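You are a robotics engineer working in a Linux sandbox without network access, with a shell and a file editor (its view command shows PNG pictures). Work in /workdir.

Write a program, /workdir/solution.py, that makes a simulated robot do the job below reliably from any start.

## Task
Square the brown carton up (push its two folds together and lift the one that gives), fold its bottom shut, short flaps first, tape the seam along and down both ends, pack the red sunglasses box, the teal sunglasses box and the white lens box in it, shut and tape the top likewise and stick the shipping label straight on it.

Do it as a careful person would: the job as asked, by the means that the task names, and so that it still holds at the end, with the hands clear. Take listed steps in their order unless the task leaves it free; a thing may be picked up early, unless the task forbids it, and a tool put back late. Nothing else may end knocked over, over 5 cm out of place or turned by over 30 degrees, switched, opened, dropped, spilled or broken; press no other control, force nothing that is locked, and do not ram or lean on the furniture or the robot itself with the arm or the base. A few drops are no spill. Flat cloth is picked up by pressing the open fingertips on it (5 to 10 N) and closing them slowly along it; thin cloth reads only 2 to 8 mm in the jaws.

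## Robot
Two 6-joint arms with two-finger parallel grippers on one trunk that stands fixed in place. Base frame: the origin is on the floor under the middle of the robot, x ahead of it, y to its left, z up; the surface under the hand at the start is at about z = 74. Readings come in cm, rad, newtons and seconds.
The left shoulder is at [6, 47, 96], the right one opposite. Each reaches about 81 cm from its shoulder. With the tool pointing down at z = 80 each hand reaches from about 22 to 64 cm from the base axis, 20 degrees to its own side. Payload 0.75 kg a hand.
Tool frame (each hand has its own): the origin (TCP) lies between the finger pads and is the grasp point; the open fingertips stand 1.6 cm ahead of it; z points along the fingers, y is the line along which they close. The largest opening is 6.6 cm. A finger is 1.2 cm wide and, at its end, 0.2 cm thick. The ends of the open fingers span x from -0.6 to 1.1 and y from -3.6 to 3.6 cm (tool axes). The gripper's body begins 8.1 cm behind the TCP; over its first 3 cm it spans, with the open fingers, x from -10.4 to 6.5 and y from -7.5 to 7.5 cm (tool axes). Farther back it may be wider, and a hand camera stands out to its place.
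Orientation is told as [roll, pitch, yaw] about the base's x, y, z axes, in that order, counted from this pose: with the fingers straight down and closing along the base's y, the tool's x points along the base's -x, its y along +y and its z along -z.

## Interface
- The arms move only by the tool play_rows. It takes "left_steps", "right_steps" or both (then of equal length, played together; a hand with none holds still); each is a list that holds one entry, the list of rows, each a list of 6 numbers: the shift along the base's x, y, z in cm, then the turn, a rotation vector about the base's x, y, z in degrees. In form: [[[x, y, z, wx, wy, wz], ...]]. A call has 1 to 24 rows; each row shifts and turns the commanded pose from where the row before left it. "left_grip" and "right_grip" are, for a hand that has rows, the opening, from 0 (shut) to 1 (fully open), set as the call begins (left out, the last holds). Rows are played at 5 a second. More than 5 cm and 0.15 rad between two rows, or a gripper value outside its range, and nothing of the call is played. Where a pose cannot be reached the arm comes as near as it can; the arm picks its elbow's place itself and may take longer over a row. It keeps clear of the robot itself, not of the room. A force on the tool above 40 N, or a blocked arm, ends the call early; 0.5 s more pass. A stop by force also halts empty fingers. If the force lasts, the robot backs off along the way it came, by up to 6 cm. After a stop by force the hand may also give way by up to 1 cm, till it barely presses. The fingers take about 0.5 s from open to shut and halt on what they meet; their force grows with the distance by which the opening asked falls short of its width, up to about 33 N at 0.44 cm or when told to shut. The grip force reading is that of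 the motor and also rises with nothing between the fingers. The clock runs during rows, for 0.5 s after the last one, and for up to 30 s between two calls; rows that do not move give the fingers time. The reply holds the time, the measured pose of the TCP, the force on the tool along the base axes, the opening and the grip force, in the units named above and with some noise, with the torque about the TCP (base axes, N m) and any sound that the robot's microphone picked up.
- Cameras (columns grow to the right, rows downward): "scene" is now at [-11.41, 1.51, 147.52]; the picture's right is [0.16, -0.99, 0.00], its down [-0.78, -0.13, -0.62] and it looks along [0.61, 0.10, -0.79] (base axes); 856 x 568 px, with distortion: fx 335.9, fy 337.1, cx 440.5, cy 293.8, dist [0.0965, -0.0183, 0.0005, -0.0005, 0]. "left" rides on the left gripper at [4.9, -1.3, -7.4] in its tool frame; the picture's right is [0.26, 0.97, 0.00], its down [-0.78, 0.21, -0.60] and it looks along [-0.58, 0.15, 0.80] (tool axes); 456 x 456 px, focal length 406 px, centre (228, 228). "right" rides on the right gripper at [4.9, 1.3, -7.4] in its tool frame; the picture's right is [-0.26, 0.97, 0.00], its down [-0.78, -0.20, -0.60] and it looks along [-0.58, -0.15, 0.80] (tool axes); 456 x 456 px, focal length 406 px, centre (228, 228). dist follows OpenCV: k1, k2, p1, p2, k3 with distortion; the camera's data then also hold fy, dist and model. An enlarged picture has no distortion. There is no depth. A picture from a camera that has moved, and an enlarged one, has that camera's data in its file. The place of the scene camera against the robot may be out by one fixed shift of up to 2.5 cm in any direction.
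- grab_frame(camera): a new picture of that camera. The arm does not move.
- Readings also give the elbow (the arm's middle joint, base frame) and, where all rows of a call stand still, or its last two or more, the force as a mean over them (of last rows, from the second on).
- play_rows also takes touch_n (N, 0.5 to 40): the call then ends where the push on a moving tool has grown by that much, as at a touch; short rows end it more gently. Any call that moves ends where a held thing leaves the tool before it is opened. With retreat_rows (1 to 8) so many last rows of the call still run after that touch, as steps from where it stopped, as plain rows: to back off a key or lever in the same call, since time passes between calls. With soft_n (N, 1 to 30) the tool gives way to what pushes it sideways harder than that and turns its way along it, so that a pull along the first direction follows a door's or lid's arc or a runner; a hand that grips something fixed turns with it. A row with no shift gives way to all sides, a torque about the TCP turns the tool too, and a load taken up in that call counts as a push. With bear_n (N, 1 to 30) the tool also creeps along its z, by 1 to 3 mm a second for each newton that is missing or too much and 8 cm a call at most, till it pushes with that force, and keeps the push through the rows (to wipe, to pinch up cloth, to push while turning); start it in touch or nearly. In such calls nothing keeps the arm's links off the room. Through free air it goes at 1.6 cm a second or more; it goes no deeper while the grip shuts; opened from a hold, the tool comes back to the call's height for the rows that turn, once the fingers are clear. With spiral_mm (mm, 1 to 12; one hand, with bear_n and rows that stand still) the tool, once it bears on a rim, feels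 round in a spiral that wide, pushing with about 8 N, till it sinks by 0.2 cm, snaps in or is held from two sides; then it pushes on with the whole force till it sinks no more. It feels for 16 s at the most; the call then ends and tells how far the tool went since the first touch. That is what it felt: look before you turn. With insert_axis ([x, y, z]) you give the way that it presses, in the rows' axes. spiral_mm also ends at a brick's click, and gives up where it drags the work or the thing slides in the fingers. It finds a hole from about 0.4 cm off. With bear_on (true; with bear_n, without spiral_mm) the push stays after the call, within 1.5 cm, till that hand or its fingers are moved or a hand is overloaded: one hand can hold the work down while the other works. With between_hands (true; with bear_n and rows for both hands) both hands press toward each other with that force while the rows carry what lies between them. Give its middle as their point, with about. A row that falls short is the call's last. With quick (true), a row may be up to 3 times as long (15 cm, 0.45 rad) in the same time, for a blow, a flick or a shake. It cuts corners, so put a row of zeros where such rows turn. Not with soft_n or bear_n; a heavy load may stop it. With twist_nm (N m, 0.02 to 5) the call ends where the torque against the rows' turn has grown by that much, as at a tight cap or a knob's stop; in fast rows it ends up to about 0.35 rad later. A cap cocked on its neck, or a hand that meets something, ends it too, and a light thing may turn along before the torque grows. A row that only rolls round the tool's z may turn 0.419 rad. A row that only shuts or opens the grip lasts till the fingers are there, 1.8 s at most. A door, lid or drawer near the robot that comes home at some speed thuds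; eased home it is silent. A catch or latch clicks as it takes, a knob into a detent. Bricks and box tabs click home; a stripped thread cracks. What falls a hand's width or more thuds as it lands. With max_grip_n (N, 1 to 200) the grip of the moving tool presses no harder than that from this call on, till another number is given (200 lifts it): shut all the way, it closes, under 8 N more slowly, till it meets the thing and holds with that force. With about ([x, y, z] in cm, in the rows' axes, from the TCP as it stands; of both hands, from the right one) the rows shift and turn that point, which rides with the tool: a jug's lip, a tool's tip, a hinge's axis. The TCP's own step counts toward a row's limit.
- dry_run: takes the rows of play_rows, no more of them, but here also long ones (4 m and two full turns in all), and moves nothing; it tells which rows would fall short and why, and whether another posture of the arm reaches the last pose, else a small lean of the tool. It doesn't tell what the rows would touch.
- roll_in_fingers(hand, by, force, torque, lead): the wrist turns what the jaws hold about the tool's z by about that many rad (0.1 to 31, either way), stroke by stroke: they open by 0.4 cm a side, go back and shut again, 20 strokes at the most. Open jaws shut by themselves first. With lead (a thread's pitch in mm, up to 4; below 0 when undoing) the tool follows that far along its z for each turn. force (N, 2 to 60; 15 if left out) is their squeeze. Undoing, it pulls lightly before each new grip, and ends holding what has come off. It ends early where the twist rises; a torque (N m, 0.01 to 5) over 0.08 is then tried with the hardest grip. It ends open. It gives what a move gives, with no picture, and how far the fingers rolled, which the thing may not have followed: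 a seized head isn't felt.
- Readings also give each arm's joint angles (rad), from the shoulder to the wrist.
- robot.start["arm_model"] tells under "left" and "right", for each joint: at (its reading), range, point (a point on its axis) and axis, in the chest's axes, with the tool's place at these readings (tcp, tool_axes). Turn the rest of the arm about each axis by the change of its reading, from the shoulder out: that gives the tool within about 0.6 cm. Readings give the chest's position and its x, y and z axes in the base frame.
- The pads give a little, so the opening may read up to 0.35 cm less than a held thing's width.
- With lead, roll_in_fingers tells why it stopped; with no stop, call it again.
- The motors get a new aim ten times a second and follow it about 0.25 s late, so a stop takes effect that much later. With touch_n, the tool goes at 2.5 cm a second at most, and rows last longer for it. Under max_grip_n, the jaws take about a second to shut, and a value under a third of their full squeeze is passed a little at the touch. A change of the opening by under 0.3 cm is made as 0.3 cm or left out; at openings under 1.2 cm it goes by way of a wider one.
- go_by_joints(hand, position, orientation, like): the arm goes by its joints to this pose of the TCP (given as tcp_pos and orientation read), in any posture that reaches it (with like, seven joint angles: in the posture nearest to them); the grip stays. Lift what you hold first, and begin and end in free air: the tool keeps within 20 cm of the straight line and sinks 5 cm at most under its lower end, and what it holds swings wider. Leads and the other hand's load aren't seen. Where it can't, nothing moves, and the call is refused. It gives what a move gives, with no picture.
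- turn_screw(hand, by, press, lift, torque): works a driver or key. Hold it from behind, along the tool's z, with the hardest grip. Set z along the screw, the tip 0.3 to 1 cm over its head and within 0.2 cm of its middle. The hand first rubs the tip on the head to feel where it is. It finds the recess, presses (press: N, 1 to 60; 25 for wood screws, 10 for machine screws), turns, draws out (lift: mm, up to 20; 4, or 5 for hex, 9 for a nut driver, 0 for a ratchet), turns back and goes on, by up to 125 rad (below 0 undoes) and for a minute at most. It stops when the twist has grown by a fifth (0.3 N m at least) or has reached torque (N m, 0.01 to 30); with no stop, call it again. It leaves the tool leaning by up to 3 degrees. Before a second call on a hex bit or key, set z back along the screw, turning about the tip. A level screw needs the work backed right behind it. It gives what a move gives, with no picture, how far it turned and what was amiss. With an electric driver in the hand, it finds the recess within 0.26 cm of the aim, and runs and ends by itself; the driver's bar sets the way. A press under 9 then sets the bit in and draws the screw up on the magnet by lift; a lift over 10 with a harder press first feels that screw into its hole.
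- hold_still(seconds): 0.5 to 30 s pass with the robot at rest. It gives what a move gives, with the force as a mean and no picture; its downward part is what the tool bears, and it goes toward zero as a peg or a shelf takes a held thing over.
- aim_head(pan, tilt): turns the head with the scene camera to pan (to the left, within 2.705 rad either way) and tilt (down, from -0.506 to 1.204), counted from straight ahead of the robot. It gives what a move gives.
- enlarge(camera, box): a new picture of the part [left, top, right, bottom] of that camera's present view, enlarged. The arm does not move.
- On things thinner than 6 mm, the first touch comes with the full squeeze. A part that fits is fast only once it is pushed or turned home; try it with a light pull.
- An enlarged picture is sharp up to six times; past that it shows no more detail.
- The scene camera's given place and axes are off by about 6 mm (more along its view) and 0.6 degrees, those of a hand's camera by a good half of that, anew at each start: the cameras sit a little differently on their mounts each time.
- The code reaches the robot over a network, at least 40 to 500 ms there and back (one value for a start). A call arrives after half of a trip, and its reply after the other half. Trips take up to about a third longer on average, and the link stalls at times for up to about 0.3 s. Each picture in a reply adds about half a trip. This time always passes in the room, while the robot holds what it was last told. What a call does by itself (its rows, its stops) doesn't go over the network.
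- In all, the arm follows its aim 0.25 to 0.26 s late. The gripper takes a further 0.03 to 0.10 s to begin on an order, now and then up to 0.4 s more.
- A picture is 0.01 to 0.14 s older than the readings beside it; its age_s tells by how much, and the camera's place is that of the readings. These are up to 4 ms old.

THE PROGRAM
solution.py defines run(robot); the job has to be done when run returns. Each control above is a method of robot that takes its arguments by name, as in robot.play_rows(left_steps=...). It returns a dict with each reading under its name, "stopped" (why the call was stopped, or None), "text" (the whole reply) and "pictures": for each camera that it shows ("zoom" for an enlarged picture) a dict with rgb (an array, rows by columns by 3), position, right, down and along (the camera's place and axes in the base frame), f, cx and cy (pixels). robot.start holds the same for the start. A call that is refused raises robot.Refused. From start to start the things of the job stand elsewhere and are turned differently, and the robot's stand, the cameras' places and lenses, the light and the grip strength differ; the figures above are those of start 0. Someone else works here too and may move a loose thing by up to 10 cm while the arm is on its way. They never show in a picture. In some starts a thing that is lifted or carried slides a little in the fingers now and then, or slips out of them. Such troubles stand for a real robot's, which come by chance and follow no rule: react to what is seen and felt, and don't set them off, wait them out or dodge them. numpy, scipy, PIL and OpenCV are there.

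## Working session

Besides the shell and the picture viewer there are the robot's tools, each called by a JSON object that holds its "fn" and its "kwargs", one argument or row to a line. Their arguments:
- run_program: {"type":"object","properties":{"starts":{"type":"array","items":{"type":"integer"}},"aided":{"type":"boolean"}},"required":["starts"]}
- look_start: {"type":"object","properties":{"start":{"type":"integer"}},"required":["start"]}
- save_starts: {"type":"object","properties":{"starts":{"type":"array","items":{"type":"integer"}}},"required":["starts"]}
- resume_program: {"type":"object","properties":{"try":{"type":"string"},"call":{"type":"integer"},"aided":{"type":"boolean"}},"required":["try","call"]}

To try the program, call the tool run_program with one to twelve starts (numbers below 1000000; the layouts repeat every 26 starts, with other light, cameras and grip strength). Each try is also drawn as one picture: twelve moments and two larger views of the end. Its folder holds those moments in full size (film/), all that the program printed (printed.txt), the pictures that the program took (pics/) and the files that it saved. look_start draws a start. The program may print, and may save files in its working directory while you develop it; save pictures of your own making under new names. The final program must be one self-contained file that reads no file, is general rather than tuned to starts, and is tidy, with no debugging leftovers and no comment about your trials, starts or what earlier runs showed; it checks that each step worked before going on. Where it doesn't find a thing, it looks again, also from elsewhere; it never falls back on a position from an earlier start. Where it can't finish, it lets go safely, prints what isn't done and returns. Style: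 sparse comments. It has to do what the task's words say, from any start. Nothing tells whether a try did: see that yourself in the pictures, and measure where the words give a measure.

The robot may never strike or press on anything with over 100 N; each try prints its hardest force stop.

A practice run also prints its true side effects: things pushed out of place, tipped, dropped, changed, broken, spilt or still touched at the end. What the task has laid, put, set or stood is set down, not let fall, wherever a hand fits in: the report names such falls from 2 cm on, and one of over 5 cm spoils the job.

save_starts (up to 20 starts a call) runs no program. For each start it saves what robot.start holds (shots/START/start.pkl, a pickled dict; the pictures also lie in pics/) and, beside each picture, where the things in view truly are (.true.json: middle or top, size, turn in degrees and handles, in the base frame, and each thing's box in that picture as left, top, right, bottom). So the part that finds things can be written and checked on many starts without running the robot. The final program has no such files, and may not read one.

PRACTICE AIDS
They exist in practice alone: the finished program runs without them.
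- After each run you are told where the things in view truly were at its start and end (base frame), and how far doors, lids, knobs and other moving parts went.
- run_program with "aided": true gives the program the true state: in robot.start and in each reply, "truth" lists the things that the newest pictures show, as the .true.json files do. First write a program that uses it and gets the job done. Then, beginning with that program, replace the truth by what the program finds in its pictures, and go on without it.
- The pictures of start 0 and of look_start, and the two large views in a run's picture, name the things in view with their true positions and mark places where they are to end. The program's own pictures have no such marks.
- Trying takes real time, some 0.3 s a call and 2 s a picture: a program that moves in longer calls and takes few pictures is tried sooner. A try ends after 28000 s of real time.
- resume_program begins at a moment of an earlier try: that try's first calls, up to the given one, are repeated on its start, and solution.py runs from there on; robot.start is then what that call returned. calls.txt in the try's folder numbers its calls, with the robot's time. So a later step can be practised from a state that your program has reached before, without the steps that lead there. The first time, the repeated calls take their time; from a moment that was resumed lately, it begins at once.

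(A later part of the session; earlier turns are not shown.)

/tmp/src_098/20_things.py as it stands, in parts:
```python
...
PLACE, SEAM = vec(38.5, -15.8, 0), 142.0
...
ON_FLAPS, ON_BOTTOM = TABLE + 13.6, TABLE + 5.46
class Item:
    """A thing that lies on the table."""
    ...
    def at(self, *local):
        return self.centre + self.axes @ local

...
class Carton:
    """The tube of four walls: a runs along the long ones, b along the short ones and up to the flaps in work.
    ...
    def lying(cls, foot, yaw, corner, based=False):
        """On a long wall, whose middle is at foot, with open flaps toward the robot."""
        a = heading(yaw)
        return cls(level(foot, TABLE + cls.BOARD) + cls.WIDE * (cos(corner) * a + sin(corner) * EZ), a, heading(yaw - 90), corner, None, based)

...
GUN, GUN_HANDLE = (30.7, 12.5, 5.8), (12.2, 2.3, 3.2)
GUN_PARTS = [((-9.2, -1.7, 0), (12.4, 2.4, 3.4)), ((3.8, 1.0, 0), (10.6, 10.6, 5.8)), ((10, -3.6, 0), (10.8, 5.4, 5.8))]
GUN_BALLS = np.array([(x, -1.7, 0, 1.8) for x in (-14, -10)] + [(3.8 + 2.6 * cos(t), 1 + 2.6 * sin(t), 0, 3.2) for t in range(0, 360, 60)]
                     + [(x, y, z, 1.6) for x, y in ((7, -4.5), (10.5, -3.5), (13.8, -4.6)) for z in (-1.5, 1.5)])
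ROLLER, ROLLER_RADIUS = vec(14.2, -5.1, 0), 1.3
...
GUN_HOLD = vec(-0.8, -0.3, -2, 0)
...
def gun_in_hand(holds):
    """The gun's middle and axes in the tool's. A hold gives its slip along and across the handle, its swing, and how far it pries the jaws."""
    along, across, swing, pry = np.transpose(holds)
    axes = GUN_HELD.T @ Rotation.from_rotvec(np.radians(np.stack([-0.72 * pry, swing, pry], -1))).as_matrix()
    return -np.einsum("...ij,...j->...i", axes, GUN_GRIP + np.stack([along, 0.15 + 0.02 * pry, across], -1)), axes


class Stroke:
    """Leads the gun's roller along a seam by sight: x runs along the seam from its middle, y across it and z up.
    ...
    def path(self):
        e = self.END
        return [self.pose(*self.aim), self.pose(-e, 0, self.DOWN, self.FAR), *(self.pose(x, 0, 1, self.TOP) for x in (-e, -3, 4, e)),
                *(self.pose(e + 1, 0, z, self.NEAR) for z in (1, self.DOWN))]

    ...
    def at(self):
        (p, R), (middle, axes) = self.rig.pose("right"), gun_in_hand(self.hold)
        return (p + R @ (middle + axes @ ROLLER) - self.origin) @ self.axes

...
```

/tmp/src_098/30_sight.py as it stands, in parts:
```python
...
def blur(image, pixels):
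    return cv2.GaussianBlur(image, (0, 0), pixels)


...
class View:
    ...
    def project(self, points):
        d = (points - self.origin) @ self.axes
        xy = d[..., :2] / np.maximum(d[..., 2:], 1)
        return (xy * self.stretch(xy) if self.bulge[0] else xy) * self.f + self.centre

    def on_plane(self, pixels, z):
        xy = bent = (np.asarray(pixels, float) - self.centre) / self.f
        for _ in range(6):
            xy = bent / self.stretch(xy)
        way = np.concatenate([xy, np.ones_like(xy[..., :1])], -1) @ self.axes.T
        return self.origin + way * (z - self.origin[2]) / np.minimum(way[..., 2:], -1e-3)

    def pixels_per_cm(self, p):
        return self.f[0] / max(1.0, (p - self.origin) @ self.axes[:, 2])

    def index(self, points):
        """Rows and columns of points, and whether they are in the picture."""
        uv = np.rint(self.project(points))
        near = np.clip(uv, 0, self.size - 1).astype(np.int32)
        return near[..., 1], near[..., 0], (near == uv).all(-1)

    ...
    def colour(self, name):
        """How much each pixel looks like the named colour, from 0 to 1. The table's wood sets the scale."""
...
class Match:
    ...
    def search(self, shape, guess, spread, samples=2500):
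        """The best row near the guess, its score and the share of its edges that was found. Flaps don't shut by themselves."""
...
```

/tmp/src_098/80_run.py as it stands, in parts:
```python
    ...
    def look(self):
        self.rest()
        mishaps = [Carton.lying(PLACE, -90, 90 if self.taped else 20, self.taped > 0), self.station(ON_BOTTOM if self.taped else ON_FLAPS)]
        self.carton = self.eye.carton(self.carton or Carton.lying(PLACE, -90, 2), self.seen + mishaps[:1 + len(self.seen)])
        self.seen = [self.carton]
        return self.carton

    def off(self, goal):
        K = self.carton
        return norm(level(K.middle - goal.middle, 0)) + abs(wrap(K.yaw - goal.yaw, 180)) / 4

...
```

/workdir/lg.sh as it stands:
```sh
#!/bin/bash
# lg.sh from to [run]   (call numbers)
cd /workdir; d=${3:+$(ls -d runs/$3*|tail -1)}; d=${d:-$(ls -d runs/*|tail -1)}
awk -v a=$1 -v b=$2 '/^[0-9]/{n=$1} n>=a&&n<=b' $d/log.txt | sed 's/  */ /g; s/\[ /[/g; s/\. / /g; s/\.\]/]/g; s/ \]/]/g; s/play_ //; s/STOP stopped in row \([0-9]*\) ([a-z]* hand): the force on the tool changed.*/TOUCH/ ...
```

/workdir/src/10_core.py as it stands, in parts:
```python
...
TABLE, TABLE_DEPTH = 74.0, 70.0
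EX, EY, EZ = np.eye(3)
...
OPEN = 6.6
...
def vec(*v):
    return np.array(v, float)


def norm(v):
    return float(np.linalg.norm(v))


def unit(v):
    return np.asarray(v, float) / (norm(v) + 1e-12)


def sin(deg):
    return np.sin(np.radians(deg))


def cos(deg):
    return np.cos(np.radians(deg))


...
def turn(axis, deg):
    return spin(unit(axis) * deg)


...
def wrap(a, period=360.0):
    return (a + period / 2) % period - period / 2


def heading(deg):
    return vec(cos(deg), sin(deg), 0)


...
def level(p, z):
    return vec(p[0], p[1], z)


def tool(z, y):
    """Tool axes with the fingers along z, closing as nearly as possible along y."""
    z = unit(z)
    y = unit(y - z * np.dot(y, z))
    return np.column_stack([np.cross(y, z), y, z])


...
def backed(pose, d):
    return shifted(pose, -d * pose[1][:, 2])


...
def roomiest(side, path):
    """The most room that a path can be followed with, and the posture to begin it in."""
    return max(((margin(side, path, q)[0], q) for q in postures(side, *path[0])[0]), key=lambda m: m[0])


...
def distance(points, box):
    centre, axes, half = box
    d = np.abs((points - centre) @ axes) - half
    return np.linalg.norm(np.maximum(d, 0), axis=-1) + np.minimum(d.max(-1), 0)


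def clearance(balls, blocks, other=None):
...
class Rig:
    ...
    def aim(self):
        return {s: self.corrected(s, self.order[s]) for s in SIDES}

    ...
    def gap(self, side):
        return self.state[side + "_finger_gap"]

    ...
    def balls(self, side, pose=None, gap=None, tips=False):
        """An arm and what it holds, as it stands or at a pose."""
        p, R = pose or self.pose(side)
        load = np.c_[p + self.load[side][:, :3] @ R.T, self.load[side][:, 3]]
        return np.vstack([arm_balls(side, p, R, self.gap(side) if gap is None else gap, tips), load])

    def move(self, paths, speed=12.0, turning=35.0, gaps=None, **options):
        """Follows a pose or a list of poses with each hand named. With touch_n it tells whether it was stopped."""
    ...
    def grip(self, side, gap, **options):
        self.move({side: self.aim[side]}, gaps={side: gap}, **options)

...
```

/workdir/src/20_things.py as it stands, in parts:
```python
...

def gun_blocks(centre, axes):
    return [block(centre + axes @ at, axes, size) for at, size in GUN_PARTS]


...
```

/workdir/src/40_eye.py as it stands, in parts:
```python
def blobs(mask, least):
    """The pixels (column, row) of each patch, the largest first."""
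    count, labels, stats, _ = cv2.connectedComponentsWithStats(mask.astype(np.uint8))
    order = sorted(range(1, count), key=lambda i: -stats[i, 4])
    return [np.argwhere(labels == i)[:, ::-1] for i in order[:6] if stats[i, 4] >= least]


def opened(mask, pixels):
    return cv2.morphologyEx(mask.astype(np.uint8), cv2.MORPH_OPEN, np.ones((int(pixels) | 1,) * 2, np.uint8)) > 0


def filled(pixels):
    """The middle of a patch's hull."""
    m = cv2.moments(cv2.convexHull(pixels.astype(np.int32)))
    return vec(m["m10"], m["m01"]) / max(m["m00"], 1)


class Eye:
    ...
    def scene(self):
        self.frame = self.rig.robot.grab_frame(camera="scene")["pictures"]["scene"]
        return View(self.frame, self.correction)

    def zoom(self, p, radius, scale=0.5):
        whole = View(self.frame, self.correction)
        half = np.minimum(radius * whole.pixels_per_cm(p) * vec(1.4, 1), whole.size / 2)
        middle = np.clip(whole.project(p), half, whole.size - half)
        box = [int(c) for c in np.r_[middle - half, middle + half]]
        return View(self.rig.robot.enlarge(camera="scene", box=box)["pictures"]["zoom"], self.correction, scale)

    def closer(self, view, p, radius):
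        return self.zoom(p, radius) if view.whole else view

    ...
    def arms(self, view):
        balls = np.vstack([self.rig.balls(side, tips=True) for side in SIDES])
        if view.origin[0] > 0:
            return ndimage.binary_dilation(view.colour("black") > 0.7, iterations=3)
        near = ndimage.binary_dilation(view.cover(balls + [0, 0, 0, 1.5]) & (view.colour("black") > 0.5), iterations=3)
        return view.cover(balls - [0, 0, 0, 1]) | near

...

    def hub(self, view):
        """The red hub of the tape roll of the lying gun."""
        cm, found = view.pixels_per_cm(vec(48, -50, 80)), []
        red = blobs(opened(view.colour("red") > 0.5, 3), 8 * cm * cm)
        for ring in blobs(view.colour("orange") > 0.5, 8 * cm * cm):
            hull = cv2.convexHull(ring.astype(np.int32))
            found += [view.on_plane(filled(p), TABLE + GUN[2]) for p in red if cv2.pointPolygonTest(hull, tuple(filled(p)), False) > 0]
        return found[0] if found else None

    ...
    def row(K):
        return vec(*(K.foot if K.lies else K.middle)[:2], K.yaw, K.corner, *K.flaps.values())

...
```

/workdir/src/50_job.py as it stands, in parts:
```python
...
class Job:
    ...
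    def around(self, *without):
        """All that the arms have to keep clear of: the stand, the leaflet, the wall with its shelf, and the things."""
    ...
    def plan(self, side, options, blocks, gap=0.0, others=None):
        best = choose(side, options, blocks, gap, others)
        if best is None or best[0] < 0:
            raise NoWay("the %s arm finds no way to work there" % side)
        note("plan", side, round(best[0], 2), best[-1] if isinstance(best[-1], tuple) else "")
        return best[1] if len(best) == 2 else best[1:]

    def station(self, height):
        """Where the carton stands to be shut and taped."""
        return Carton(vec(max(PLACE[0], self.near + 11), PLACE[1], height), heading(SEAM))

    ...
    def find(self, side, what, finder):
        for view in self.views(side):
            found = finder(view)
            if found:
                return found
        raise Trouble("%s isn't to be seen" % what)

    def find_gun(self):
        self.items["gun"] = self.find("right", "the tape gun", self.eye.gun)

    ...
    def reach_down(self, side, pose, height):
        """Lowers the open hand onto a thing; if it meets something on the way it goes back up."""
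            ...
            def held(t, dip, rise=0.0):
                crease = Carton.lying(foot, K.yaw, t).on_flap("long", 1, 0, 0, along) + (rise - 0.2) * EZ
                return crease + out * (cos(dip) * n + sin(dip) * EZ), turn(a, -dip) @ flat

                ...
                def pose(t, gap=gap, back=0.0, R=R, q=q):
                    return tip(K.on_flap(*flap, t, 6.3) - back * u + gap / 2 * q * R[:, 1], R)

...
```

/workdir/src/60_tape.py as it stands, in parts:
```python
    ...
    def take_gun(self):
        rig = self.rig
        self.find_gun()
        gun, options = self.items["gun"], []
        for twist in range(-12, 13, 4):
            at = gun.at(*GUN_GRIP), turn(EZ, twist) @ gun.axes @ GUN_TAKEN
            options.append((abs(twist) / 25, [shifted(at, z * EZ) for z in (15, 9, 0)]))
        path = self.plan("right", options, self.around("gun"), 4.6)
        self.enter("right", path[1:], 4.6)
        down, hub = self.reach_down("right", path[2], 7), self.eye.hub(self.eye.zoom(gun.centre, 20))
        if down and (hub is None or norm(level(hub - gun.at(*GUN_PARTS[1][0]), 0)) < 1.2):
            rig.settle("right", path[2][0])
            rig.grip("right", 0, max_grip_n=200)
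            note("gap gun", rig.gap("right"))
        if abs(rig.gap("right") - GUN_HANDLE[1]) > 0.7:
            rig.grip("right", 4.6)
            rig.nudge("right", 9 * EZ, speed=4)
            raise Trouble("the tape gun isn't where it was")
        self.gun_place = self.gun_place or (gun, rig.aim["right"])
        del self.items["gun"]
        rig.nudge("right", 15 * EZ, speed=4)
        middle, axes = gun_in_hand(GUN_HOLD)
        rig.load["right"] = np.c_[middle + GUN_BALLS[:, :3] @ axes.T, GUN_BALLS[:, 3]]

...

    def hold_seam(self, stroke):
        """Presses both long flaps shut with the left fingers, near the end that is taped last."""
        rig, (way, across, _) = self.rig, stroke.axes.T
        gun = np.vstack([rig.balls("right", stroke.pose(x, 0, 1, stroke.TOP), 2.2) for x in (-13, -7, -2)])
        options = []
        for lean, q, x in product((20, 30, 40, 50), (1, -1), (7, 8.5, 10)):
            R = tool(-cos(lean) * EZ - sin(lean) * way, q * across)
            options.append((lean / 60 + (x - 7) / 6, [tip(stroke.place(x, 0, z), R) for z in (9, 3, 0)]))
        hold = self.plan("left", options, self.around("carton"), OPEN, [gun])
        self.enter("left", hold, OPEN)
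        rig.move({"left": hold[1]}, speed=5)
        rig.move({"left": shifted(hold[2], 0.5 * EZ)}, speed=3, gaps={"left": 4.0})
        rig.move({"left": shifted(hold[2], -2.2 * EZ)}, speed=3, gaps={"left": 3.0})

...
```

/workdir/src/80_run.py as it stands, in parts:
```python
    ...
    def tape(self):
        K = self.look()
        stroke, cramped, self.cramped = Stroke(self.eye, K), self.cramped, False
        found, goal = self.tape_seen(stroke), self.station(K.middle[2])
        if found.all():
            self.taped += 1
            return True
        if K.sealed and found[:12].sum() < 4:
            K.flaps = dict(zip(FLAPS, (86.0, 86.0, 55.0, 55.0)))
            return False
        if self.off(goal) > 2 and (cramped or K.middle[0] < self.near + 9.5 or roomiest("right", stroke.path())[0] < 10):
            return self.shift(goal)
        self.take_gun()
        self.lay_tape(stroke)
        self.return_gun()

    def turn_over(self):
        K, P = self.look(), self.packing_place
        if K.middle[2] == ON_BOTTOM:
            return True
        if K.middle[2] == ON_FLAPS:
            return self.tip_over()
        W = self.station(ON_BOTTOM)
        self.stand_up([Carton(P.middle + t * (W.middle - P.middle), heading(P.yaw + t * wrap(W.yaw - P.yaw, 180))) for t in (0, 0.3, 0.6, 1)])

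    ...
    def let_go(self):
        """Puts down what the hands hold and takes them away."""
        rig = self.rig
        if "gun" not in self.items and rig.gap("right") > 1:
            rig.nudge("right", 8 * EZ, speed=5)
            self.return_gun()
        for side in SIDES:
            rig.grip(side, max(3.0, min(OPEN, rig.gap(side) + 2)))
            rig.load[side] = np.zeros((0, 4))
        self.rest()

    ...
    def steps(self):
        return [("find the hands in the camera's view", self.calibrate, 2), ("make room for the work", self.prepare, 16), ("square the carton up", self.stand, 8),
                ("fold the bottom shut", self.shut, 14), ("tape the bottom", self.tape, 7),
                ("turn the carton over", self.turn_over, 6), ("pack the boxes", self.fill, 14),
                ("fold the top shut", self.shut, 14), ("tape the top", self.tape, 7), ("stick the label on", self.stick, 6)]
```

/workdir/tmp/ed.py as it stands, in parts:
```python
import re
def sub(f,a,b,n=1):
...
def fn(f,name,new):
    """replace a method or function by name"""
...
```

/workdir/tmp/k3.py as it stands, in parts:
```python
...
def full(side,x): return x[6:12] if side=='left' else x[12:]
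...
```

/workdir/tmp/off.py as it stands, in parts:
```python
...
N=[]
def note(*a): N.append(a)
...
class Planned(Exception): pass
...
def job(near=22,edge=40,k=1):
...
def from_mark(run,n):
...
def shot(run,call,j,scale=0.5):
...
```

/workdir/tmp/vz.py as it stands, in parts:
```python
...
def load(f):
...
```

View /workdir/tmp/m.png

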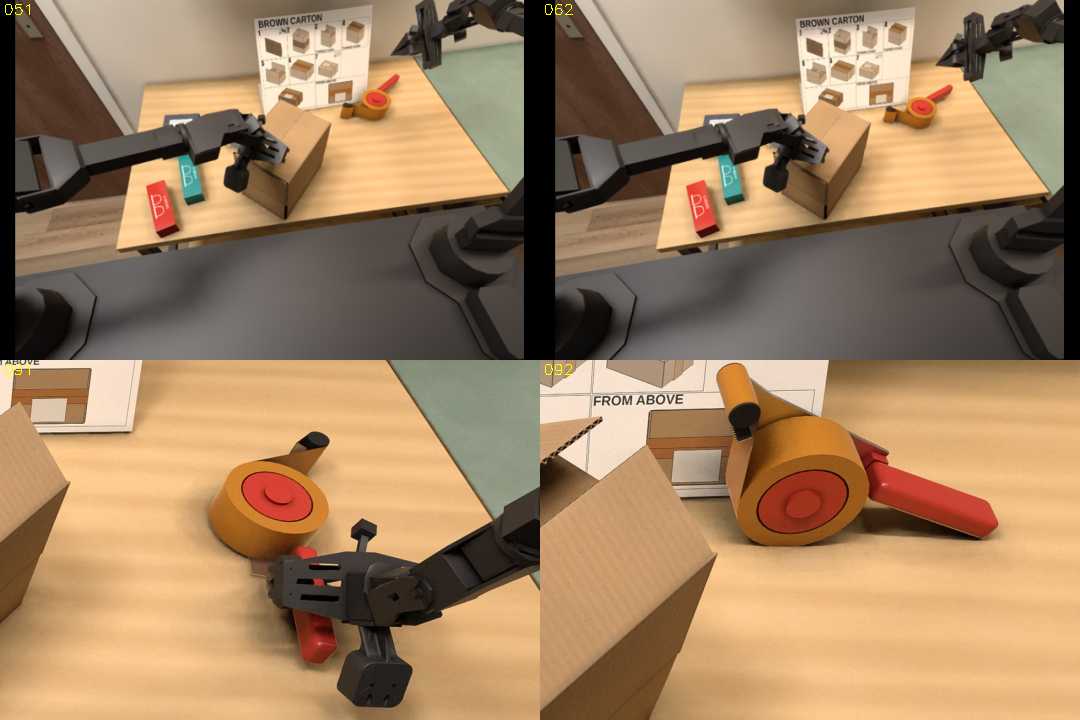

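```bash
cd /workdir
python3 - <<'E'
import sys; sys.path.insert(0,'tmp')
from ed import *
sub('20','''def gun_blocks(centre, axes):''','''def gun_skin():
    """Spots on the gun: place, normal times area, and 1 for the orange tape or 0 for red."""
    spots = [(*(vec(x, -1.7, 0) + k * out + t * along), *(k * area * unit(out)), 0) for x in np.linspace(-14.7, -3.7, 10) for k, t in product((-1, 1), repeat=2)
             for out, along, area in ((1.15 * EY, 0.9 * EZ, 2.0), (1.6 * EZ, 0.65 * EY, 1.4))]
    for middle, radius, count in ((vec(3.8, 1, 0), 5.35, 24), (ROLLER, ROLLER_RADIUS, 6)):
        spots += [(*(middle + radius * heading(t) + z * EZ), *(2.2 * heading(t)), 1) for t in range(0, 360, 360 // count) for z in (-1.8, 0, 1.8)]
    for radius, count, z, area, tape in ((4.7, 24, 2.4, 1.9, 1), (4.7, 24, -2.4, -1.9, 1), (3.1, 12, 2.4, 2.5, 0), (1.4, 6, 2.4, 2.3, 0)):
        spots += [(*(vec(3.8, 1, z) + radius * heading(t)), 0, 0, area, tape) for t in range(0, 360, 360 // count)]
    return np.array(spots)


# The ways in which the gun comes to rest: its roll about the handle, and the rise of its head.
GUN_SKIN, GUN_RESTS = gun_skin(), ((0, 0), (-90, 20.6), (90, 6.9), (180, 0))


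def resting_gun(p, yaw, roll=0, rise=0):
    gun = Item(p, yaw, GUN)
    gun.axes, gun.roll, gun.rise = gun.axes @ turn(EY, -rise) @ turn(EX, roll), roll, rise
    gun.centre[2] = TABLE + 0.5 * abs(cos(roll)) - (GUN_SKIN[:, :3] @ gun.axes[2]).min()
    return gun


def gun_blocks(centre, axes):''')
open('src/30_sight.py','a').write('''

class SkinMatch(Match):
    """Fits the red and the orange parts of the gun. A shape gives its middle and axes."""

    def __init__(self, view, near, hidden):
        colours = np.dstack([(2 * view.colour(name) - 1) * ~hidden for name in ("red", "orange")])
        self.view, self.open = view, ~hidden
        self.levels = [blur(colours, reach * view.pixels_per_cm(near)) for reach in (0.9, 0.55, 0.35)]

    def score(self, shape, q, level):
        middles, axes = shape(q)
        points, normals = (GUN_SKIN[:, i:i + 3] @ axes.transpose(0, 2, 1) for i in (0, 3))
        rays = self.view.origin - middles
        rows, columns, seen = self.view.index(points + middles[:, None])
        areas = np.maximum((normals * rays[:, None]).sum(2), 0) / np.linalg.norm(rays, axis=1)[:, None] * (seen & self.open[rows, columns])
        found = (self.levels[level][rows, columns, GUN_SKIN[:, 6].astype(int)] * areas).sum(1)
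        return found, found / (areas.sum(1) + 10)
''')
fn('40','gun','''
    def behind(self, view, K):
        """What the arms and the standing carton hide."""
        mask = self.arms(view).astype(np.uint8)
        for m, u, v in self.shape(K)(self.row(K)[None])[0][0] if K.corner > 14 else ():
            cv2.fillConvexPoly(mask, view.project(np.array([m + u + v, m + u - v, m - u - v, m - u + v])).astype(np.int32), 1)
        return mask > 0

    @staticmethod
    def fit_gun(match, p, rest):
        gun = resting_gun(p, 0, *rest)

        def shape(q):
            turns = Rotation.from_euler("z", q[:, 2:], degrees=True).as_matrix()
            return np.c_[q[:, :2], np.full(len(q), gun.centre[2])] - 3.8 * turns[:, :, 0], turns @ gun.axes

        q, score, share = match.search(shape, (p[0], p[1], 0), (2, 2, 110), 1200)
        return score, share, resting_gun(shape(q[None])[0][0], wrap(q[2]), *rest)

    def gun(self, view, K):
        """The tape gun, however it lies."""
        for p in self.spots(view, view.colour("orange") * ~self.behind(view, K), TABLE + 4, 7)[:4]:
            close = self.closer(view, p, 22)
            match = SkinMatch(close, p, self.behind(close, K))
            fits = [self.fit_gun(match, p, rest) for rest in GUN_RESTS]
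            score, share, gun = max(fits, key=lambda f: f[0])
            note("gun", gun.centre, round(gun.yaw, 1), gun.roll, [(round(f[0]), round(f[1], 2)) for f in fits])
            if share > 0.45 and score > 45:
                return gun
        return None
''')
E
cat > tmp/v3.py <<'E'
exec(open('/workdir/tmp/off.py').read())
import re,os
for run,truth in (('098_start0',(45.9,-36.7,2)),('098_start2',(47.7,-55.5,5)),('098_start1',None),('098_start3',None),('098_start5',None),('098_start6',None),('098_start7',None),('098_start8',None)):
    d=glob.glob('/workdir/runs/'+run)[0]; s=run[-1]
    t=[x for x in (lambda t:t if isinstance(t,list) else t['things'])(json.load(open(glob.glob(f'/workdir/shots/{s}/pics/*scene.true.json')[0]))) if 'gun' in x['name']]
    marks=sorted(int(re.findall(r'\d+',os.path.basename(f))[0]) for f in glob.glob(d+'/mark_*.pkl'))
    j=from_mark(run,marks[2]); j.eye.arms=lambda v:np.zeros(v.rgb.shape[:2],bool)
    cases=[(marks[1]+4,Carton.lying(PLACE,-90,2))]+[(1002,from_mark(run,994).carton)]*(s=='3')
    for call,K in cases:
        v=shot(run,call,j); N.clear(); t0=time.time(); g=j.eye.gun(v,K); print(run,call,[(x['centre'],x['yaw']) for x in t],N,round(time.time()-t0,1))
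E
python3 tmp/v3.py 2>&1 | cut -c1-220
```

```text
Traceback (most recent call last):
  File "/workdir/tmp/v3.py", line 8, in <module>
    cases=[(marks[1]+4,Carton.lying(PLACE,-90,2))]+[(1002,from_mark(run,994).carton)]*(s=='3')
                                                          ~~~~~~~~~^^^^^^^^^
  File "<string>", line 25, in from_mark
IndexError: list index out of range
```

```bash
cd /workdir && sed -i "s/+\[(1002,from_mark(run,994).carton)\]\*(s=='3')/+([(1002,from_mark(run,994).carton)] if s=='3' else [])/" tmp/v3.py && python3 tmp/v3.py 2>&1 | cut -c1-220
```

```text
098_start0 85 [] [('gun', array([ 46.1, -36.7,  76.9]), 2.2, 0, [(87, 0.57), (10, 0.07), (0, -0.0), (47, 0.36)])] 0.3
098_start2 83 [([47.7, -55.5, 76.9], 5.0)] [('gun', array([ 48.6, -55.1,  76.9]), 6.6, 0, [(93, 0.59), (16, 0.1), (12, 0.09), (60, 0.45)])] 0.3
098_start1 84 [] [('gun', array([ 45.4, -54.5,  76.9]), 6.2, 0, [(97, 0.61), (27, 0.17), (13, 0.1), (62, 0.46)])] 0.3
098_start3 83 [] [('gun', array([ 47.7, -56.3,  76.9]), -12.0, 0, [(100, 0.67), (30, 0.2), (15, 0.11), (55, 0.42)])] 0.3
098_start3 1002 [] [('gun', array([ 65.1, -40.6,  78.9]), 96.1, -90, [(27, 0.22), (80, 0.56), (45, 0.44), (19, 0.29)])] 0.3
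098_start5 84 [] [('gun', array([ 52.9, -47.1,  76.9]), 10.2, 0, [(89, 0.57), (14, 0.09), (8, 0.06), (57, 0.43)])] 0.3
098_start6 86 [] [('gun', array([ 52.1, -44. ,  76.9]), 2.5, 0, [(92, 0.6), (12, 0.08), (5, 0.04), (53, 0.4)])] 0.3
098_start7 87 [] [('gun', array([ 48.4, -47.2,  76.9]), 18.8, 0, [(100, 0.62), (33, 0.21), (19, 0.14), (65, 0.48)])] 0.3
098_start8 82 [([46.5, -63.6, 76.9], 18.0)] [('gun', array([ 47. , -63.5,  76.9]), 18.2, 0, [(103, 0.64), (36, 0.23), (29, 0.22), (69, 0.51)])] 0.3
```

```bash
cd /workdir && python3 - <<'E'
import sys; sys.path.insert(0,'tmp')
from ed import *
sub('40','''            if share > 0.45 and score > 45:
                return gun
''','''            if share > 0.4 and score > 45:
                error = self.hub_error(close, gun)
                gun.centre += error * (norm(error) < 1.5)
                return gun
''')
fn('40','hub','''
    @staticmethod
    def hub_error(view, gun):
        """How far the red hub of a gun that lies on its side is seen from where it should be."""
        hub = gun.at(*GUN_PARTS[1][0])
        least, errors = 8 * view.pixels_per_cm(hub) ** 2, []
        red = blobs(opened(view.colour("red") > 0.5, 3), least)
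        for ring in blobs(view.colour("orange") > 0.5, least) if not gun.roll else ():
            hull = cv2.convexHull(ring.astype(np.int32))
            errors += [level(view.on_plane(filled(p), TABLE + GUN[2]) - hub, 0) for p in red if cv2.pointPolygonTest(hull, tuple(filled(p)), False) > 0]
        return min(errors, key=norm, default=np.zeros(3))
''')
sub('40','def hub(','def hub_error(',0) if 'def hub(' in open('src/40_eye.py').read() else None
sub('50','self.find("right", "the tape gun", self.eye.gun)','self.find("right", "the tape gun", lambda view: self.eye.gun(view, self.carton))')
sub('60','''        self.find_gun()
        gun, options''','''        gun, options''')
sub('60','''        down, hub = self.reach_down("right", path[2], 7), self.eye.hub(self.eye.zoom(gun.centre, 20))
        if down and (hub is None or norm(level(hub - gun.at(*GUN_PARTS[1][0]), 0)) < 1.2):''','''        if self.reach_down("right", path[2], 7) and norm(self.eye.hub_error(self.eye.zoom(gun.centre, 20), gun)) < 1.2:''')
sub('60','''    def hold_seam(self, stroke):''','''    def gun_astray(self):
        self.find_gun()
        gun, home = self.items["gun"], self.gun_place[0] if self.gun_place else self.items["gun"]
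        return gun.roll != 0 or norm(gun.centre - home.centre) > 4.5 or abs(wrap(gun.yaw - home.yaw)) > 24

    def fetch_gun(self):
        """Draws a fallen gun toward its place by the handle, and rolls it toward the side that it has to lie on."""
        rig, gun, blocks = self.rig, self.items["gun"], self.around("gun")
        home = self.gun_place[0] if self.gun_place else gun
        rolls = {0: [0], 90: [45], -90: [-45], 180: [255, 105]}[gun.roll]
        options = []
        for share, yaw, roll in product((1, 0.7, 0.4), range(-180, 181, 30), rolls):
            turning = wrap(home.yaw - gun.yaw) + yaw
            way = [resting_gun(gun.centre + t * share * (home.centre - gun.centre), gun.yaw + s * turning, gun.roll, gun.rise)
                   for t, s in ((0, 0), (0.35, 0.1), (0.7, 0.4), (0.9, 0.7), (1, 1))]
            rolled = [resting_gun(way[-1].centre, way[-1].yaw, r, gun.rise) for r in np.linspace(gun.roll, roll, 3)[1:]]
            room = min(distance(g.centre + GUN_BALLS[:, :3] @ g.axes.T, b).min() for g in way[2:] + rolled for b in blocks) - 3
            for x, lean, q in product((-5.5, -9), range(-45, 46, 15), (1, -1)) if abs(turning) < 200 else ():
                grasp = vec(x, -1.7, 0), gun.axes.T @ tool(sin(lean) * heading(gun.yaw) - cos(lean) * EZ, q * gun.axes[:, 2 if gun.rise else 1])
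                path = [gun.held(grasp, 9), gun.held(grasp)] + [g.held(grasp, 2.5) for g in way] + [g.held(grasp, 1) for g in rolled]
                cost = 3 * (1 - share) + abs(yaw) / (150 if gun.roll else 40) + max(0, 2 - room) + abs(lean - 10) / 60 - x / 8
                options.append((cost, path + [backed(path[-1], 7)], (share, yaw, roll, x, lean, q)))
        path, _ = self.plan("right", options, blocks, 5.0)
        self.done.append("fetch")
        self.enter("right", path, OPEN)
        if self.reach_down("right", path[1], 6):
            del self.items["gun"]
            rig.grip("right", 0, max_grip_n=200)
            note("gap gun", rig.gap("right"))
            if rig.gap("right") > 1:
                rig.move({"right": path[2:-1]}, speed=6, turning=20)
            rig.grip("right", OPEN)
        rig.move({"right": backed(rig.aim["right"], 8)}, speed=5)

    def hold_seam(self, stroke):''')
sub('80','''        self.take_gun()
''','''        if self.gun_astray():
            return self.fetch_gun()
        self.take_gun()
''')
sub('80','''    def turn_over(self):''','''    def tidy(self):
        self.look()
        try:
            return not self.gun_astray() or self.done.count("fetch") > 3 or self.fetch_gun()
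        except NoWay:
            print("the tape gun can't be put back")
            return True

    def turn_over(self):''')
sub('80','''("tape the bottom", self.tape, 7),''','''("tape the bottom", self.tape, 14), ("put the tape gun back", self.tidy, 8),''')
sub('80','''("tape the top", self.tape, 7),''','''("tape the top", self.tape, 14), ("put the tape gun back", self.tidy, 8),
               ''')
sub('80','''        if "gun" not in self.items and rig.gap("right") > 1:''','''        if len(rig.load["right"]) == len(GUN_BALLS) and rig.gap("right") > 1:''')
E
grep -n "def hub" -B2 src/40_eye.py; cat > tmp/g2.py <<'E'
exec(open('/workdir/tmp/off.py').read())
for H in (ON_FLAPS,):
  for p,yaw,rest in (((65,-40),95,1),((58,-45),125,0),((55,-45),60,0),((55,-50),10,3),((56,-44),90,3),((50,-52),180,3),((58,-50),-60,2),((62,-38),170,0),((40,-45),-100,0),((50,-55),20,1)):
    j=job(22,40); j.carton=j.station(H); j.gun_place=(resting_gun((48,-52),8),None); j.items['gun']=resting_gun(p,yaw,*GUN_RESTS[rest])
    def enter(*a,**k): raise Planned()
    j.enter=enter; t0=time.time(); r=room(j.fetch_gun); print(p,yaw,GUN_RESTS[rest],r,N[-1][-1] if N else '',round(time.time()-t0,1),flush=True)
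E
python3 tmp/g2.py
```

```text
142-
143-    @staticmethod
144:    def hub_error(view, gun):
(65, -40) 95 (-90, 20.6) -9  3.1
(58, -45) 125 (0, 0) 1.9 (1, 0, 0, -5.5, -15, 1) 0.1
(55, -45) 60 (0, 0) 2.0 (1, 30, 0, -5.5, 15, 1) 0.1
(55, -50) 10 (180, 0) 1.51 (1, 30, 255, -5.5, 45, 1) 0.6
(56, -44) 90 (180, 0) 2.0 (1, 0, 255, -5.5, 15, 1) 0.2
(50, -52) 180 (180, 0) 1.59 (1, 0, 255, -5.5, 15, 1) 0.3
(58, -50) -60 (90, 6.9) 2.0 (1, -30, 45, -5.5, 0, -1) 0.1
(62, -38) 170 (0, 0) -9  0.4
(40, -45) -100 (0, 0) 2.0 (1, 0, 0, -5.5, 0, 1) 0.1
(50, -55) 20 (-90, 20.6) 2.0 (1, 0, -45, -5.5, 15, 1) 0.1
```

```bash
cd /workdir && for s in 0 1 2 3 6 7; do echo "== $s"; grep -E "^ *(held|tape |TROUBLE|gap gun)|MARK tape" runs/098_start$s/notes.txt | sed 's/  */ /g; s/\[ /[/g; s/ 0\.\([0-9][0-9]\)[0-9]*$/ .\1/' | awk '/MARK/{m=$3;n=0;next} /gap gun/{printf "\n @%s g%s",m,$3;next} /held/{n++; if(n<=2) printf " %s%s,%s,%s,%s",$2,"",$3,$4,$5; next} /tape /{s=$0; gsub(/[^01]/,"",s); if (s!~/^0+$/) printf " => %s",s; next} {printf " !%s",substr($0,10,40)}'; echo; done | cut -c1-200
```

```text
== 0

 @370 g2.17 [-1.,-0.71,0.52,2.13] [-1.42,-0.78,1.41,2.6 => 1111111111111111
 @767 g2.2 [-1.05,-0.63,0.55,3.24] [-1.36,-0.56,0.08,3.2 => 1111111111111111 909,stopped,in,row !930 the label isn't to be seen !948 the label isn't to be seen
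== 1
 !129 the red box isn't where it was !285 the fingers have missed a flap
 @533 g2.19 [-0.86,0.14,4.86,1.94] [-1.17,0.17,5.42,2.77] !644 the seam runs out of reach => 1111111111111111
 @960 g2.19 [-1.74,-1.51,5.55,7.69] [-0.95,-0.43,1.33,2.01] => 1111111111111101
 @1087 g2.19 [-0.9,0.32,6.95,3.29] [-1.69,0.2,7.74,4.24] !1150 the roller has left the top => 1111111111111101
 @1167 g2.21 [-0.57,-0.21,1.44,3.4 [-0.81,-0.31,1.76,2.33] !1224 the roller has left the top => 1111111111111111
== 2

 @373 g2.18 [-0.9,-0.6,-2.13,0.94] [-3.63,-1.14,2.41,5.54] => 1111111111111111
 @804 g2.21 [-0.9,-0.25,-7.41,2.5 [-0.62,-0.4,-4.4,0.89] => 1111111111111111 957,stopped,in,row 975,stopped,in,row
== 3
 !124 the red box isn't where it was !185 a pose is out of reach !301 the fingers have missed a flap
 @586 g2.18 [-0.63,-0.38,1.15,-1.93] [-0.64,-0.34,0.52,-2.46] !672 the seam runs out of reach => 11111111111100 => 11111111111100
 @710 g2.18 [-0.56,-0.58,0.74,-2.27] [-0.51,-0.45,0.04,-2.78] => 1111111111111100
 @831 g2.21 [-1.54,-0.13,1.81,0.3 [-1.59,-0.15,1.69,-1.18] => 1111111111111100
 @956 g2.21 986,stopped,in,row => 1111111111111100 => 101
== 6
 !128 the white box isn't where it was !260 a pose is out of reach !299 the fingers have missed a flap
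 @680 g2.18 [-0.54,-0.75,-0.79,2.49] [-0.66,-0.86,-0.44,3.19] => 1111111111111100
 @799 g2.18 [-0.91,-0.43,1.77,6.9 [-0.8,-0.38,0.04,2.84] => 1111111111111100
 @919 g2.21 [-0.47,-0.57,2.86,2.5 [-0.73,-0.35,2.11,2.22] => 1111111111111111
 @1296 g2.21 [-0.57,-0.64,2.23,3.53] [-0.51,-0.62,1.38,2.69] => 1111111111111111
== 7
 !101 the red box isn't where it was !360 stopped in row 5 (right hand): the f
 @539 g2.21 [-0.86,-0.64,-0.87,-0.37] [-0.56,-0.76,-1.34,-1.46] => 1111111111111111 !762 a pose is out of reach
 @995 g2.18 [-1.4,-0.42,0.01,5.13] [-0.38,-0.66,-1.25,-2.31] => 1111111111111111
```

```bash
cd /workdir && python3 tmp/pp.py 3 360 098.3:r800 098.3:r960 098.6:r780 098.6:r1010 098.1:r1070 098.0:r460; for a in "3 710" "6 680" "6 919"; do set -- $a; echo "== $a"; n=$(awk -v a=$2 '$1+0>a && /L d/ && /left_grip.: 0.45/{print $1; exit}' runs/098_start$1/log.txt); W=75 ./lg.sh $((n+4)) $((n+38)) 098_start$1 | grep -v enlar | sed 's/R d//' | awk '{printf "%s | ",$0; if(NR%2==0) print ""}'; echo; done
```

```text
== 3 710
735 [-1 3.1 2.5] tip[57.7 -28.2 113.9] F[-6 -0 -8] g2.2  | 737 [-0.6 1.4 -9.9] tip[57.1 -26.9 102.2] F[4 0 -4] g2.2  | 
738 [0.3 0 1.2] tip[57.2 -26.8 103.3] F[-1 0 -5] g2.2  | 739 [-0.3 0.4 0] tip[57.1 -26.5 103.4] F[6 1 -3] g2.2  | 
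740 [-0.4 0.3 0] tip[56.8 -26.1 103.1] F[6 0 -3] g2.2  | 741 [-0.4 0.3 0] tip[56.4 -25.7 103.2] F[6 1 -3] g2.2  | 
742 [-0.4 0.3 0] tip[56 -25.5 103.1] F[5 1 -3] g2.2  | 743 [-0.4 0.3 0] tip[55.7 -25.5 103.3] F[6 1 -2] g2.2  | 
744 [-0.4 0.3 0] tip[55.5 -25.3 103.4] F[7 -1 -3] g2.2  | 745 [-0.4 0.3 0] tip[55.2 -25.1 103.4] F[8 -0 -3] g2.2  | 
746 [-0.3 0.4 0] tip[54.9 -24.9 103.4] F[8 -1 -2] g2.2  | 747 [-0.4 0.4 0] tip[54.5 -24.5 103.4] F[7 -0 -3] g2.2  | 
748 [-0.4 0.4 0] tip[54.3 -24.1 103.4] F[9 -2 -4] g2.3  | 749 [0 0 1.5] tip[54.1 -24.1 104.4] F[4 -3 -7] g2.3  | 
750 [0.1 0 1.5] tip[54.2 -24 106.4] F[2 -2 -5] g2.3  | 751 [0.1 -0.1 1.5] tip[54.2 -24 108.2] F[0 -2 -6] g2.3  | 
752 [0 -0.2 1] tip[54.2 -23.9 109.2] F[1 -2 -7] g2.3  | 753 [0 -0.1 0.6] tip[54.1 -24 109.8] F[0 -2 -6] g2.3  | 
754 [0.1 -0.1 0.9] tip[54 -24 111.3] F[-2 -1 -7] g2.3  | 755 [0.1 -0.2 0.6] tip[53.9 -24 112.4] F[-4 -1 -7] g2.2  | 
757 [-6.2 4.6 1.3] tip[48.5 -19.4 112.9] F[4 1 -0] g2.2  | 759 [-0.2 -0.3 0.6] tip[48.3 -19.4 113.1] F[4 2 -2] g2.2  | 
761 [0.3 -0.3 -2.3] tip[48.2 -19.7 112.9] F[2 2 7] g2.2  | 763 [-0.2 -0.4 -0.4] tip[48 -20.3 112.9] F[3 2 8] g2.2  | 
765 [0.3 -0.1 -0] tip[47.9 -20.4 112.9] F[-1 0 3] g2.2  | 767 [-2.3 1.9 -0] tip[46.3 -18.9 112.9] F[4 0 8] g2.2  | 
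769 [-3.1 2 0] tip[43.1 -16.7 112.9] F[3 1 8] g2.2  | 
== 6 680
705 [-1.2 2.7 5.3] tip[54.9 -28.4 113.7] F[-5 -1 -7] g2.2  | 707 [-0.3 1.3 -9.7] tip[54.5 -27 104] F[1 1 -2] g2.2  | 
708 [-0.2 0.5 0] tip[54.3 -26.4 103.8] F[2 0 -2] g2.2  | 709 [-0.3 0.4 0] tip[54 -26 103.4] F[3 0 -3] g2.2  | 
710 [-0.3 0.4 0] tip[53.7 -25.6 102.9] F[4 1 -3] g2.2  | 711 [-0.3 0.4 0] tip[53.6 -25.4 102.7] F[5 -0 -4] g2.2  | 
712 [-0.3 0.4 0] tip[53.5 -25.3 102.5] F[7 -2 -2] g2.2  | 713 [-0.3 0.4 0] tip[53.3 -25 102.6] F[7 -1 -3] g2.2  | 
714 [-0.3 0.4 0] tip[53.1 -24.7 102.5] F[8 -2 -3] g2.2  | 715 [-0.3 0.4 0] tip[52.8 -24.4 102.6] F[8 -2 -4] g2.2  | 
716 [-0.3 0.4 0] tip[52.4 -24.1 102.5] F[8 -2 -2] g2.2  | 717 [-0.4 0.4 0] tip[52.1 -23.7 102.5] F[7 -3 -4] g2.3  | 
718 [-0 -0 1.5] tip[52 -23.7 103.5] F[3 -3 -7] g2.3  | 719 [0.2 0 1.5] tip[52.1 -23.7 104.9] F[3 -3 -6] g2.3  | 
720 [0.1 0 1.5] tip[52.2 -23.5 106.7] F[1 -2 -7] g2.3  | 721 [0 -0.1 1.5] tip[52.2 -23.5 108.4] F[2 -3 -6] g2.3  | 
722 [-0 -0.2 0.9] tip[52.2 -23.5 109.2] F[2 -2 -7] g2.3  | 723 [0 -0.1 0.6] tip[52.2 -23.6 110] F[1 -2 -6] g2.3  | 
724 [-0 -0.1 0.7] tip[52.1 -23.6 110.8] F[1 -2 -4] g2.3  | 725 [0.1 -0.3 0.8] tip[51.9 -23.5 112] F[-2 -1 -7] g2.2  | 
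727 [-5.4 4.8 1.4] tip[47.1 -18.7 113] F[4 2 -2] g2.2  | 729 [0.3 -0.3 -2.1] tip[47 -19 112.4] F[3 1 5] g2.2  | 
731 [-0.2 -0.2 -0.7] tip[46.8 -19.2 112.4] F[2 2 8] g2.2  | 733 [0 -0.6 -0] tip[46.7 -19.6 112.5] F[2 2 8] g2.2  | 
735 [-2.2 1.9 -0] tip[44.9 -18.1 112.5] F[5 0 8] g2.2  | 737 [-2.5 2.5 -0] tip[42.3 -15.7 112.4] F[1 -2 5] g2.2  | 
739 [-1.9 1.8 0] tip[40.4 -13.9 112.4] F[1 0 4] g2.2  | 
== 6 919
948 [-0.4 0.7 1.4] tip[55.6 -28.2 113.3] F[-4 -1 -6] g2.2  | 950 [-0 1.4 -9.5] tip[55.2 -27 104.2] F[0 -0 -3] g2.2  | 
951 [-0.4 0.3 0] tip[54.9 -26.6 103.6] F[2 1 -4] g2.2  | 952 [-0.4 0.3 0] tip[54.7 -26.4 103] F[3 1 -2] g2.2  | 
953 [-0.4 0.3 0] tip[54.4 -26 102.6] F[4 1 -3] g2.2  | 954 [-0.4 0.3 0] tip[54.3 -25.9 102.1] F[6 -0 -3] g2.2  | 
955 [-0.3 0.4 0] tip[54 -25.7 102.2] F[7 -2 -3] g2.2  | 956 [-0.3 0.4 0] tip[53.7 -25.4 102.3] F[8 -2 -3] g2.2  | 
957 [-0.3 0.4 0] tip[53.5 -25.1 102.3] F[8 -2 -4] g2.2  | 958 [-0.3 0.4 0] tip[53.2 -24.8 102.2] F[7 -2 -3] g2.2  | 
959 [-0.4 0.3 0] tip[52.9 -24.5 102.2] F[8 -2 -3] g2.2  | 960 [-0.4 0.3 0] tip[52.5 -24.3 102.3] F[9 -1 -4] g2.3  | 
961 [0 0 1.5] tip[52.4 -24.3 103.2] F[4 -4 -7] g2.3  | 962 [0.2 0.1 1.5] tip[52.6 -24.2 105.1] F[3 -4 -6] g2.3  | 
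963 [0 -0 1.5] tip[52.7 -24.1 106.6] F[2 -3 -7] g2.3  | 964 [-0 -0.1 1.5] tip[52.6 -24.1 108.3] F[2 -3 -7] g2.3  | 
965 [-0 -0.1 0.9] tip[52.6 -24.1 109.5] F[2 -3 -7] g2.3  | 966 [-0.1 -0.1 1] tip[52.5 -24 110.7] F[0 -2 -4] g2.3  | 
967 [0.1 -0.2 0.8] tip[52.1 -23.8 111.9] F[-3 -2 -6] g2.2  | 969 [-5.5 4.6 1.4] tip[47.3 -18.9 112.5] F[3 3 -2] g2.2  | 
971 [-0.1 -0.5 0.8] tip[47.2 -19.2 113.2] F[3 3 -3] g2.2  | 973 [0.2 -0.4 -2.7] tip[46.9 -19.8 112.4] F[2 2 6] g2.2  | 
975 [-0 -0.3 -0.9] tip[46.7 -20.1 112.4] F[1 0 10] g2.2  | 977 [0.1 -0.6 -0] tip[47.1 -20.9 112.4] F[3 0 7] g2.2  | 
979 [-3.1 2.6 -0] tip[44.2 -18.4 112.4] F[2 0 9] g2.2  | 981 [-2.2 1.7 0] tip[42.1 -16.7 112.4] F[3 0 9] g2.2  | 
```

View /workdir/tmp/m.png

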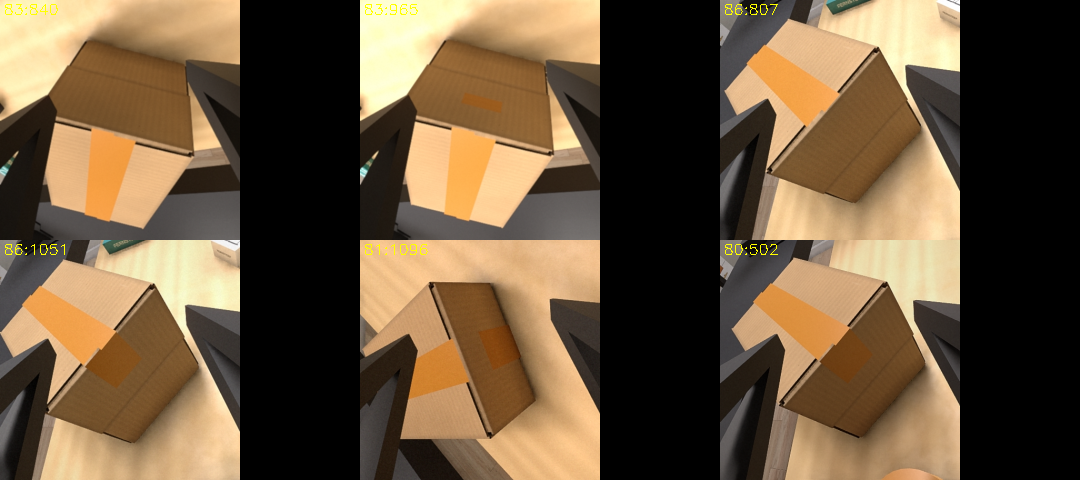

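```bash
cd /workdir && cat > tmp/g3.py <<'E'
exec(open('/workdir/tmp/off.py').read())
for near in (17,24,30):
  j=job(near,35)
  for H in (ON_FLAPS,ON_BOTTOM):
    for dx,dyaw in ((0,0),(2,6),(2,-6)):
      K=j.station(H); K=j.carton=Carton(K.middle+dx*EX,heading(K.yaw+dyaw)); s=Stroke(j.eye,K); out=[]
      m,A=gun_in_hand(GUN_HOLD); j.rig.load['right']=np.c_[m+GUN_BALLS[:,:3]@A.T,GUN_BALLS[:,3]]
      for far in (100,110,120,130):
        P=[s.pose(-s.END-3,0,z,far) for z in (5,s.DOWN)]+[s.pose(-s.END+1.5,0,z+2,far) for z in (s.DOWN,3)]+[s.pose(-11,0,2,80)]
        out.append('%3.0f %4.1f'%(roomiest('right',P)[0],min(clearance(j.rig.balls('right',p,2.2),j.around('carton')) for p in P)))
      print(near,H,dx,dyaw,' | '.join(out))
E
python3 tmp/g3.py
```

```text
17 87.6 0 0  30  1.6 |   9  0.5 |  -9  2.9 | -25  1.5
17 87.6 2 6  -9 -1.7 | -34  0.4 | -56 -0.7 | -75 -2.2
17 87.6 2 -6  37  1.6 |  19  0.8 |   3  2.9 | -10  1.5
17 79.46 0 0  38  3.1 |  38  1.6 |  26  0.1 |   4 -1.3
17 79.46 2 6  34 -0.3 |   4 -1.9 | -24 -3.5 | -48 -5.4
17 79.46 2 -6  37  2.9 |  37  1.5 |  31  0.1 |  19 -1.2
24 87.6 0 0  30  3.3 |   9  3.5 |  -9  4.4 | -25  7.4
24 87.6 2 6  -9  1.7 | -34  1.2 | -56  3.5 | -75  4.0
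24 87.6 2 -6  37  3.2 |  19  3.5 |   3  5.2 | -10  7.6
24 79.46 0 0  38  3.3 |  38  3.2 |  26  3.1 |   4  3.0
24 79.46 2 6  34  3.3 |   4  3.2 | -24  3.1 | -48  1.2
24 79.46 2 -6  37  3.3 |  37  3.2 |  31  3.1 |  19  3.0
30 87.6 0 0  10  6.1 | -12  4.7 | -31  6.4 | -48  8.0
30 87.6 2 6 -29  3.2 | -56  3.5 | -79  3.7 | -98  7.3
30 87.6 2 -6  18  6.0 |  -2  4.8 | -19  6.4 | -33  8.7
30 79.46 0 0  40  3.3 |  27  3.2 |   2  3.1 | -20  3.0
30 79.46 2 6  12  3.3 | -19  3.2 | -47  3.1 | -72  3.0
30 79.46 2 -6  38  3.3 |  36  3.2 |  16  3.1 |  -5  3.0
```

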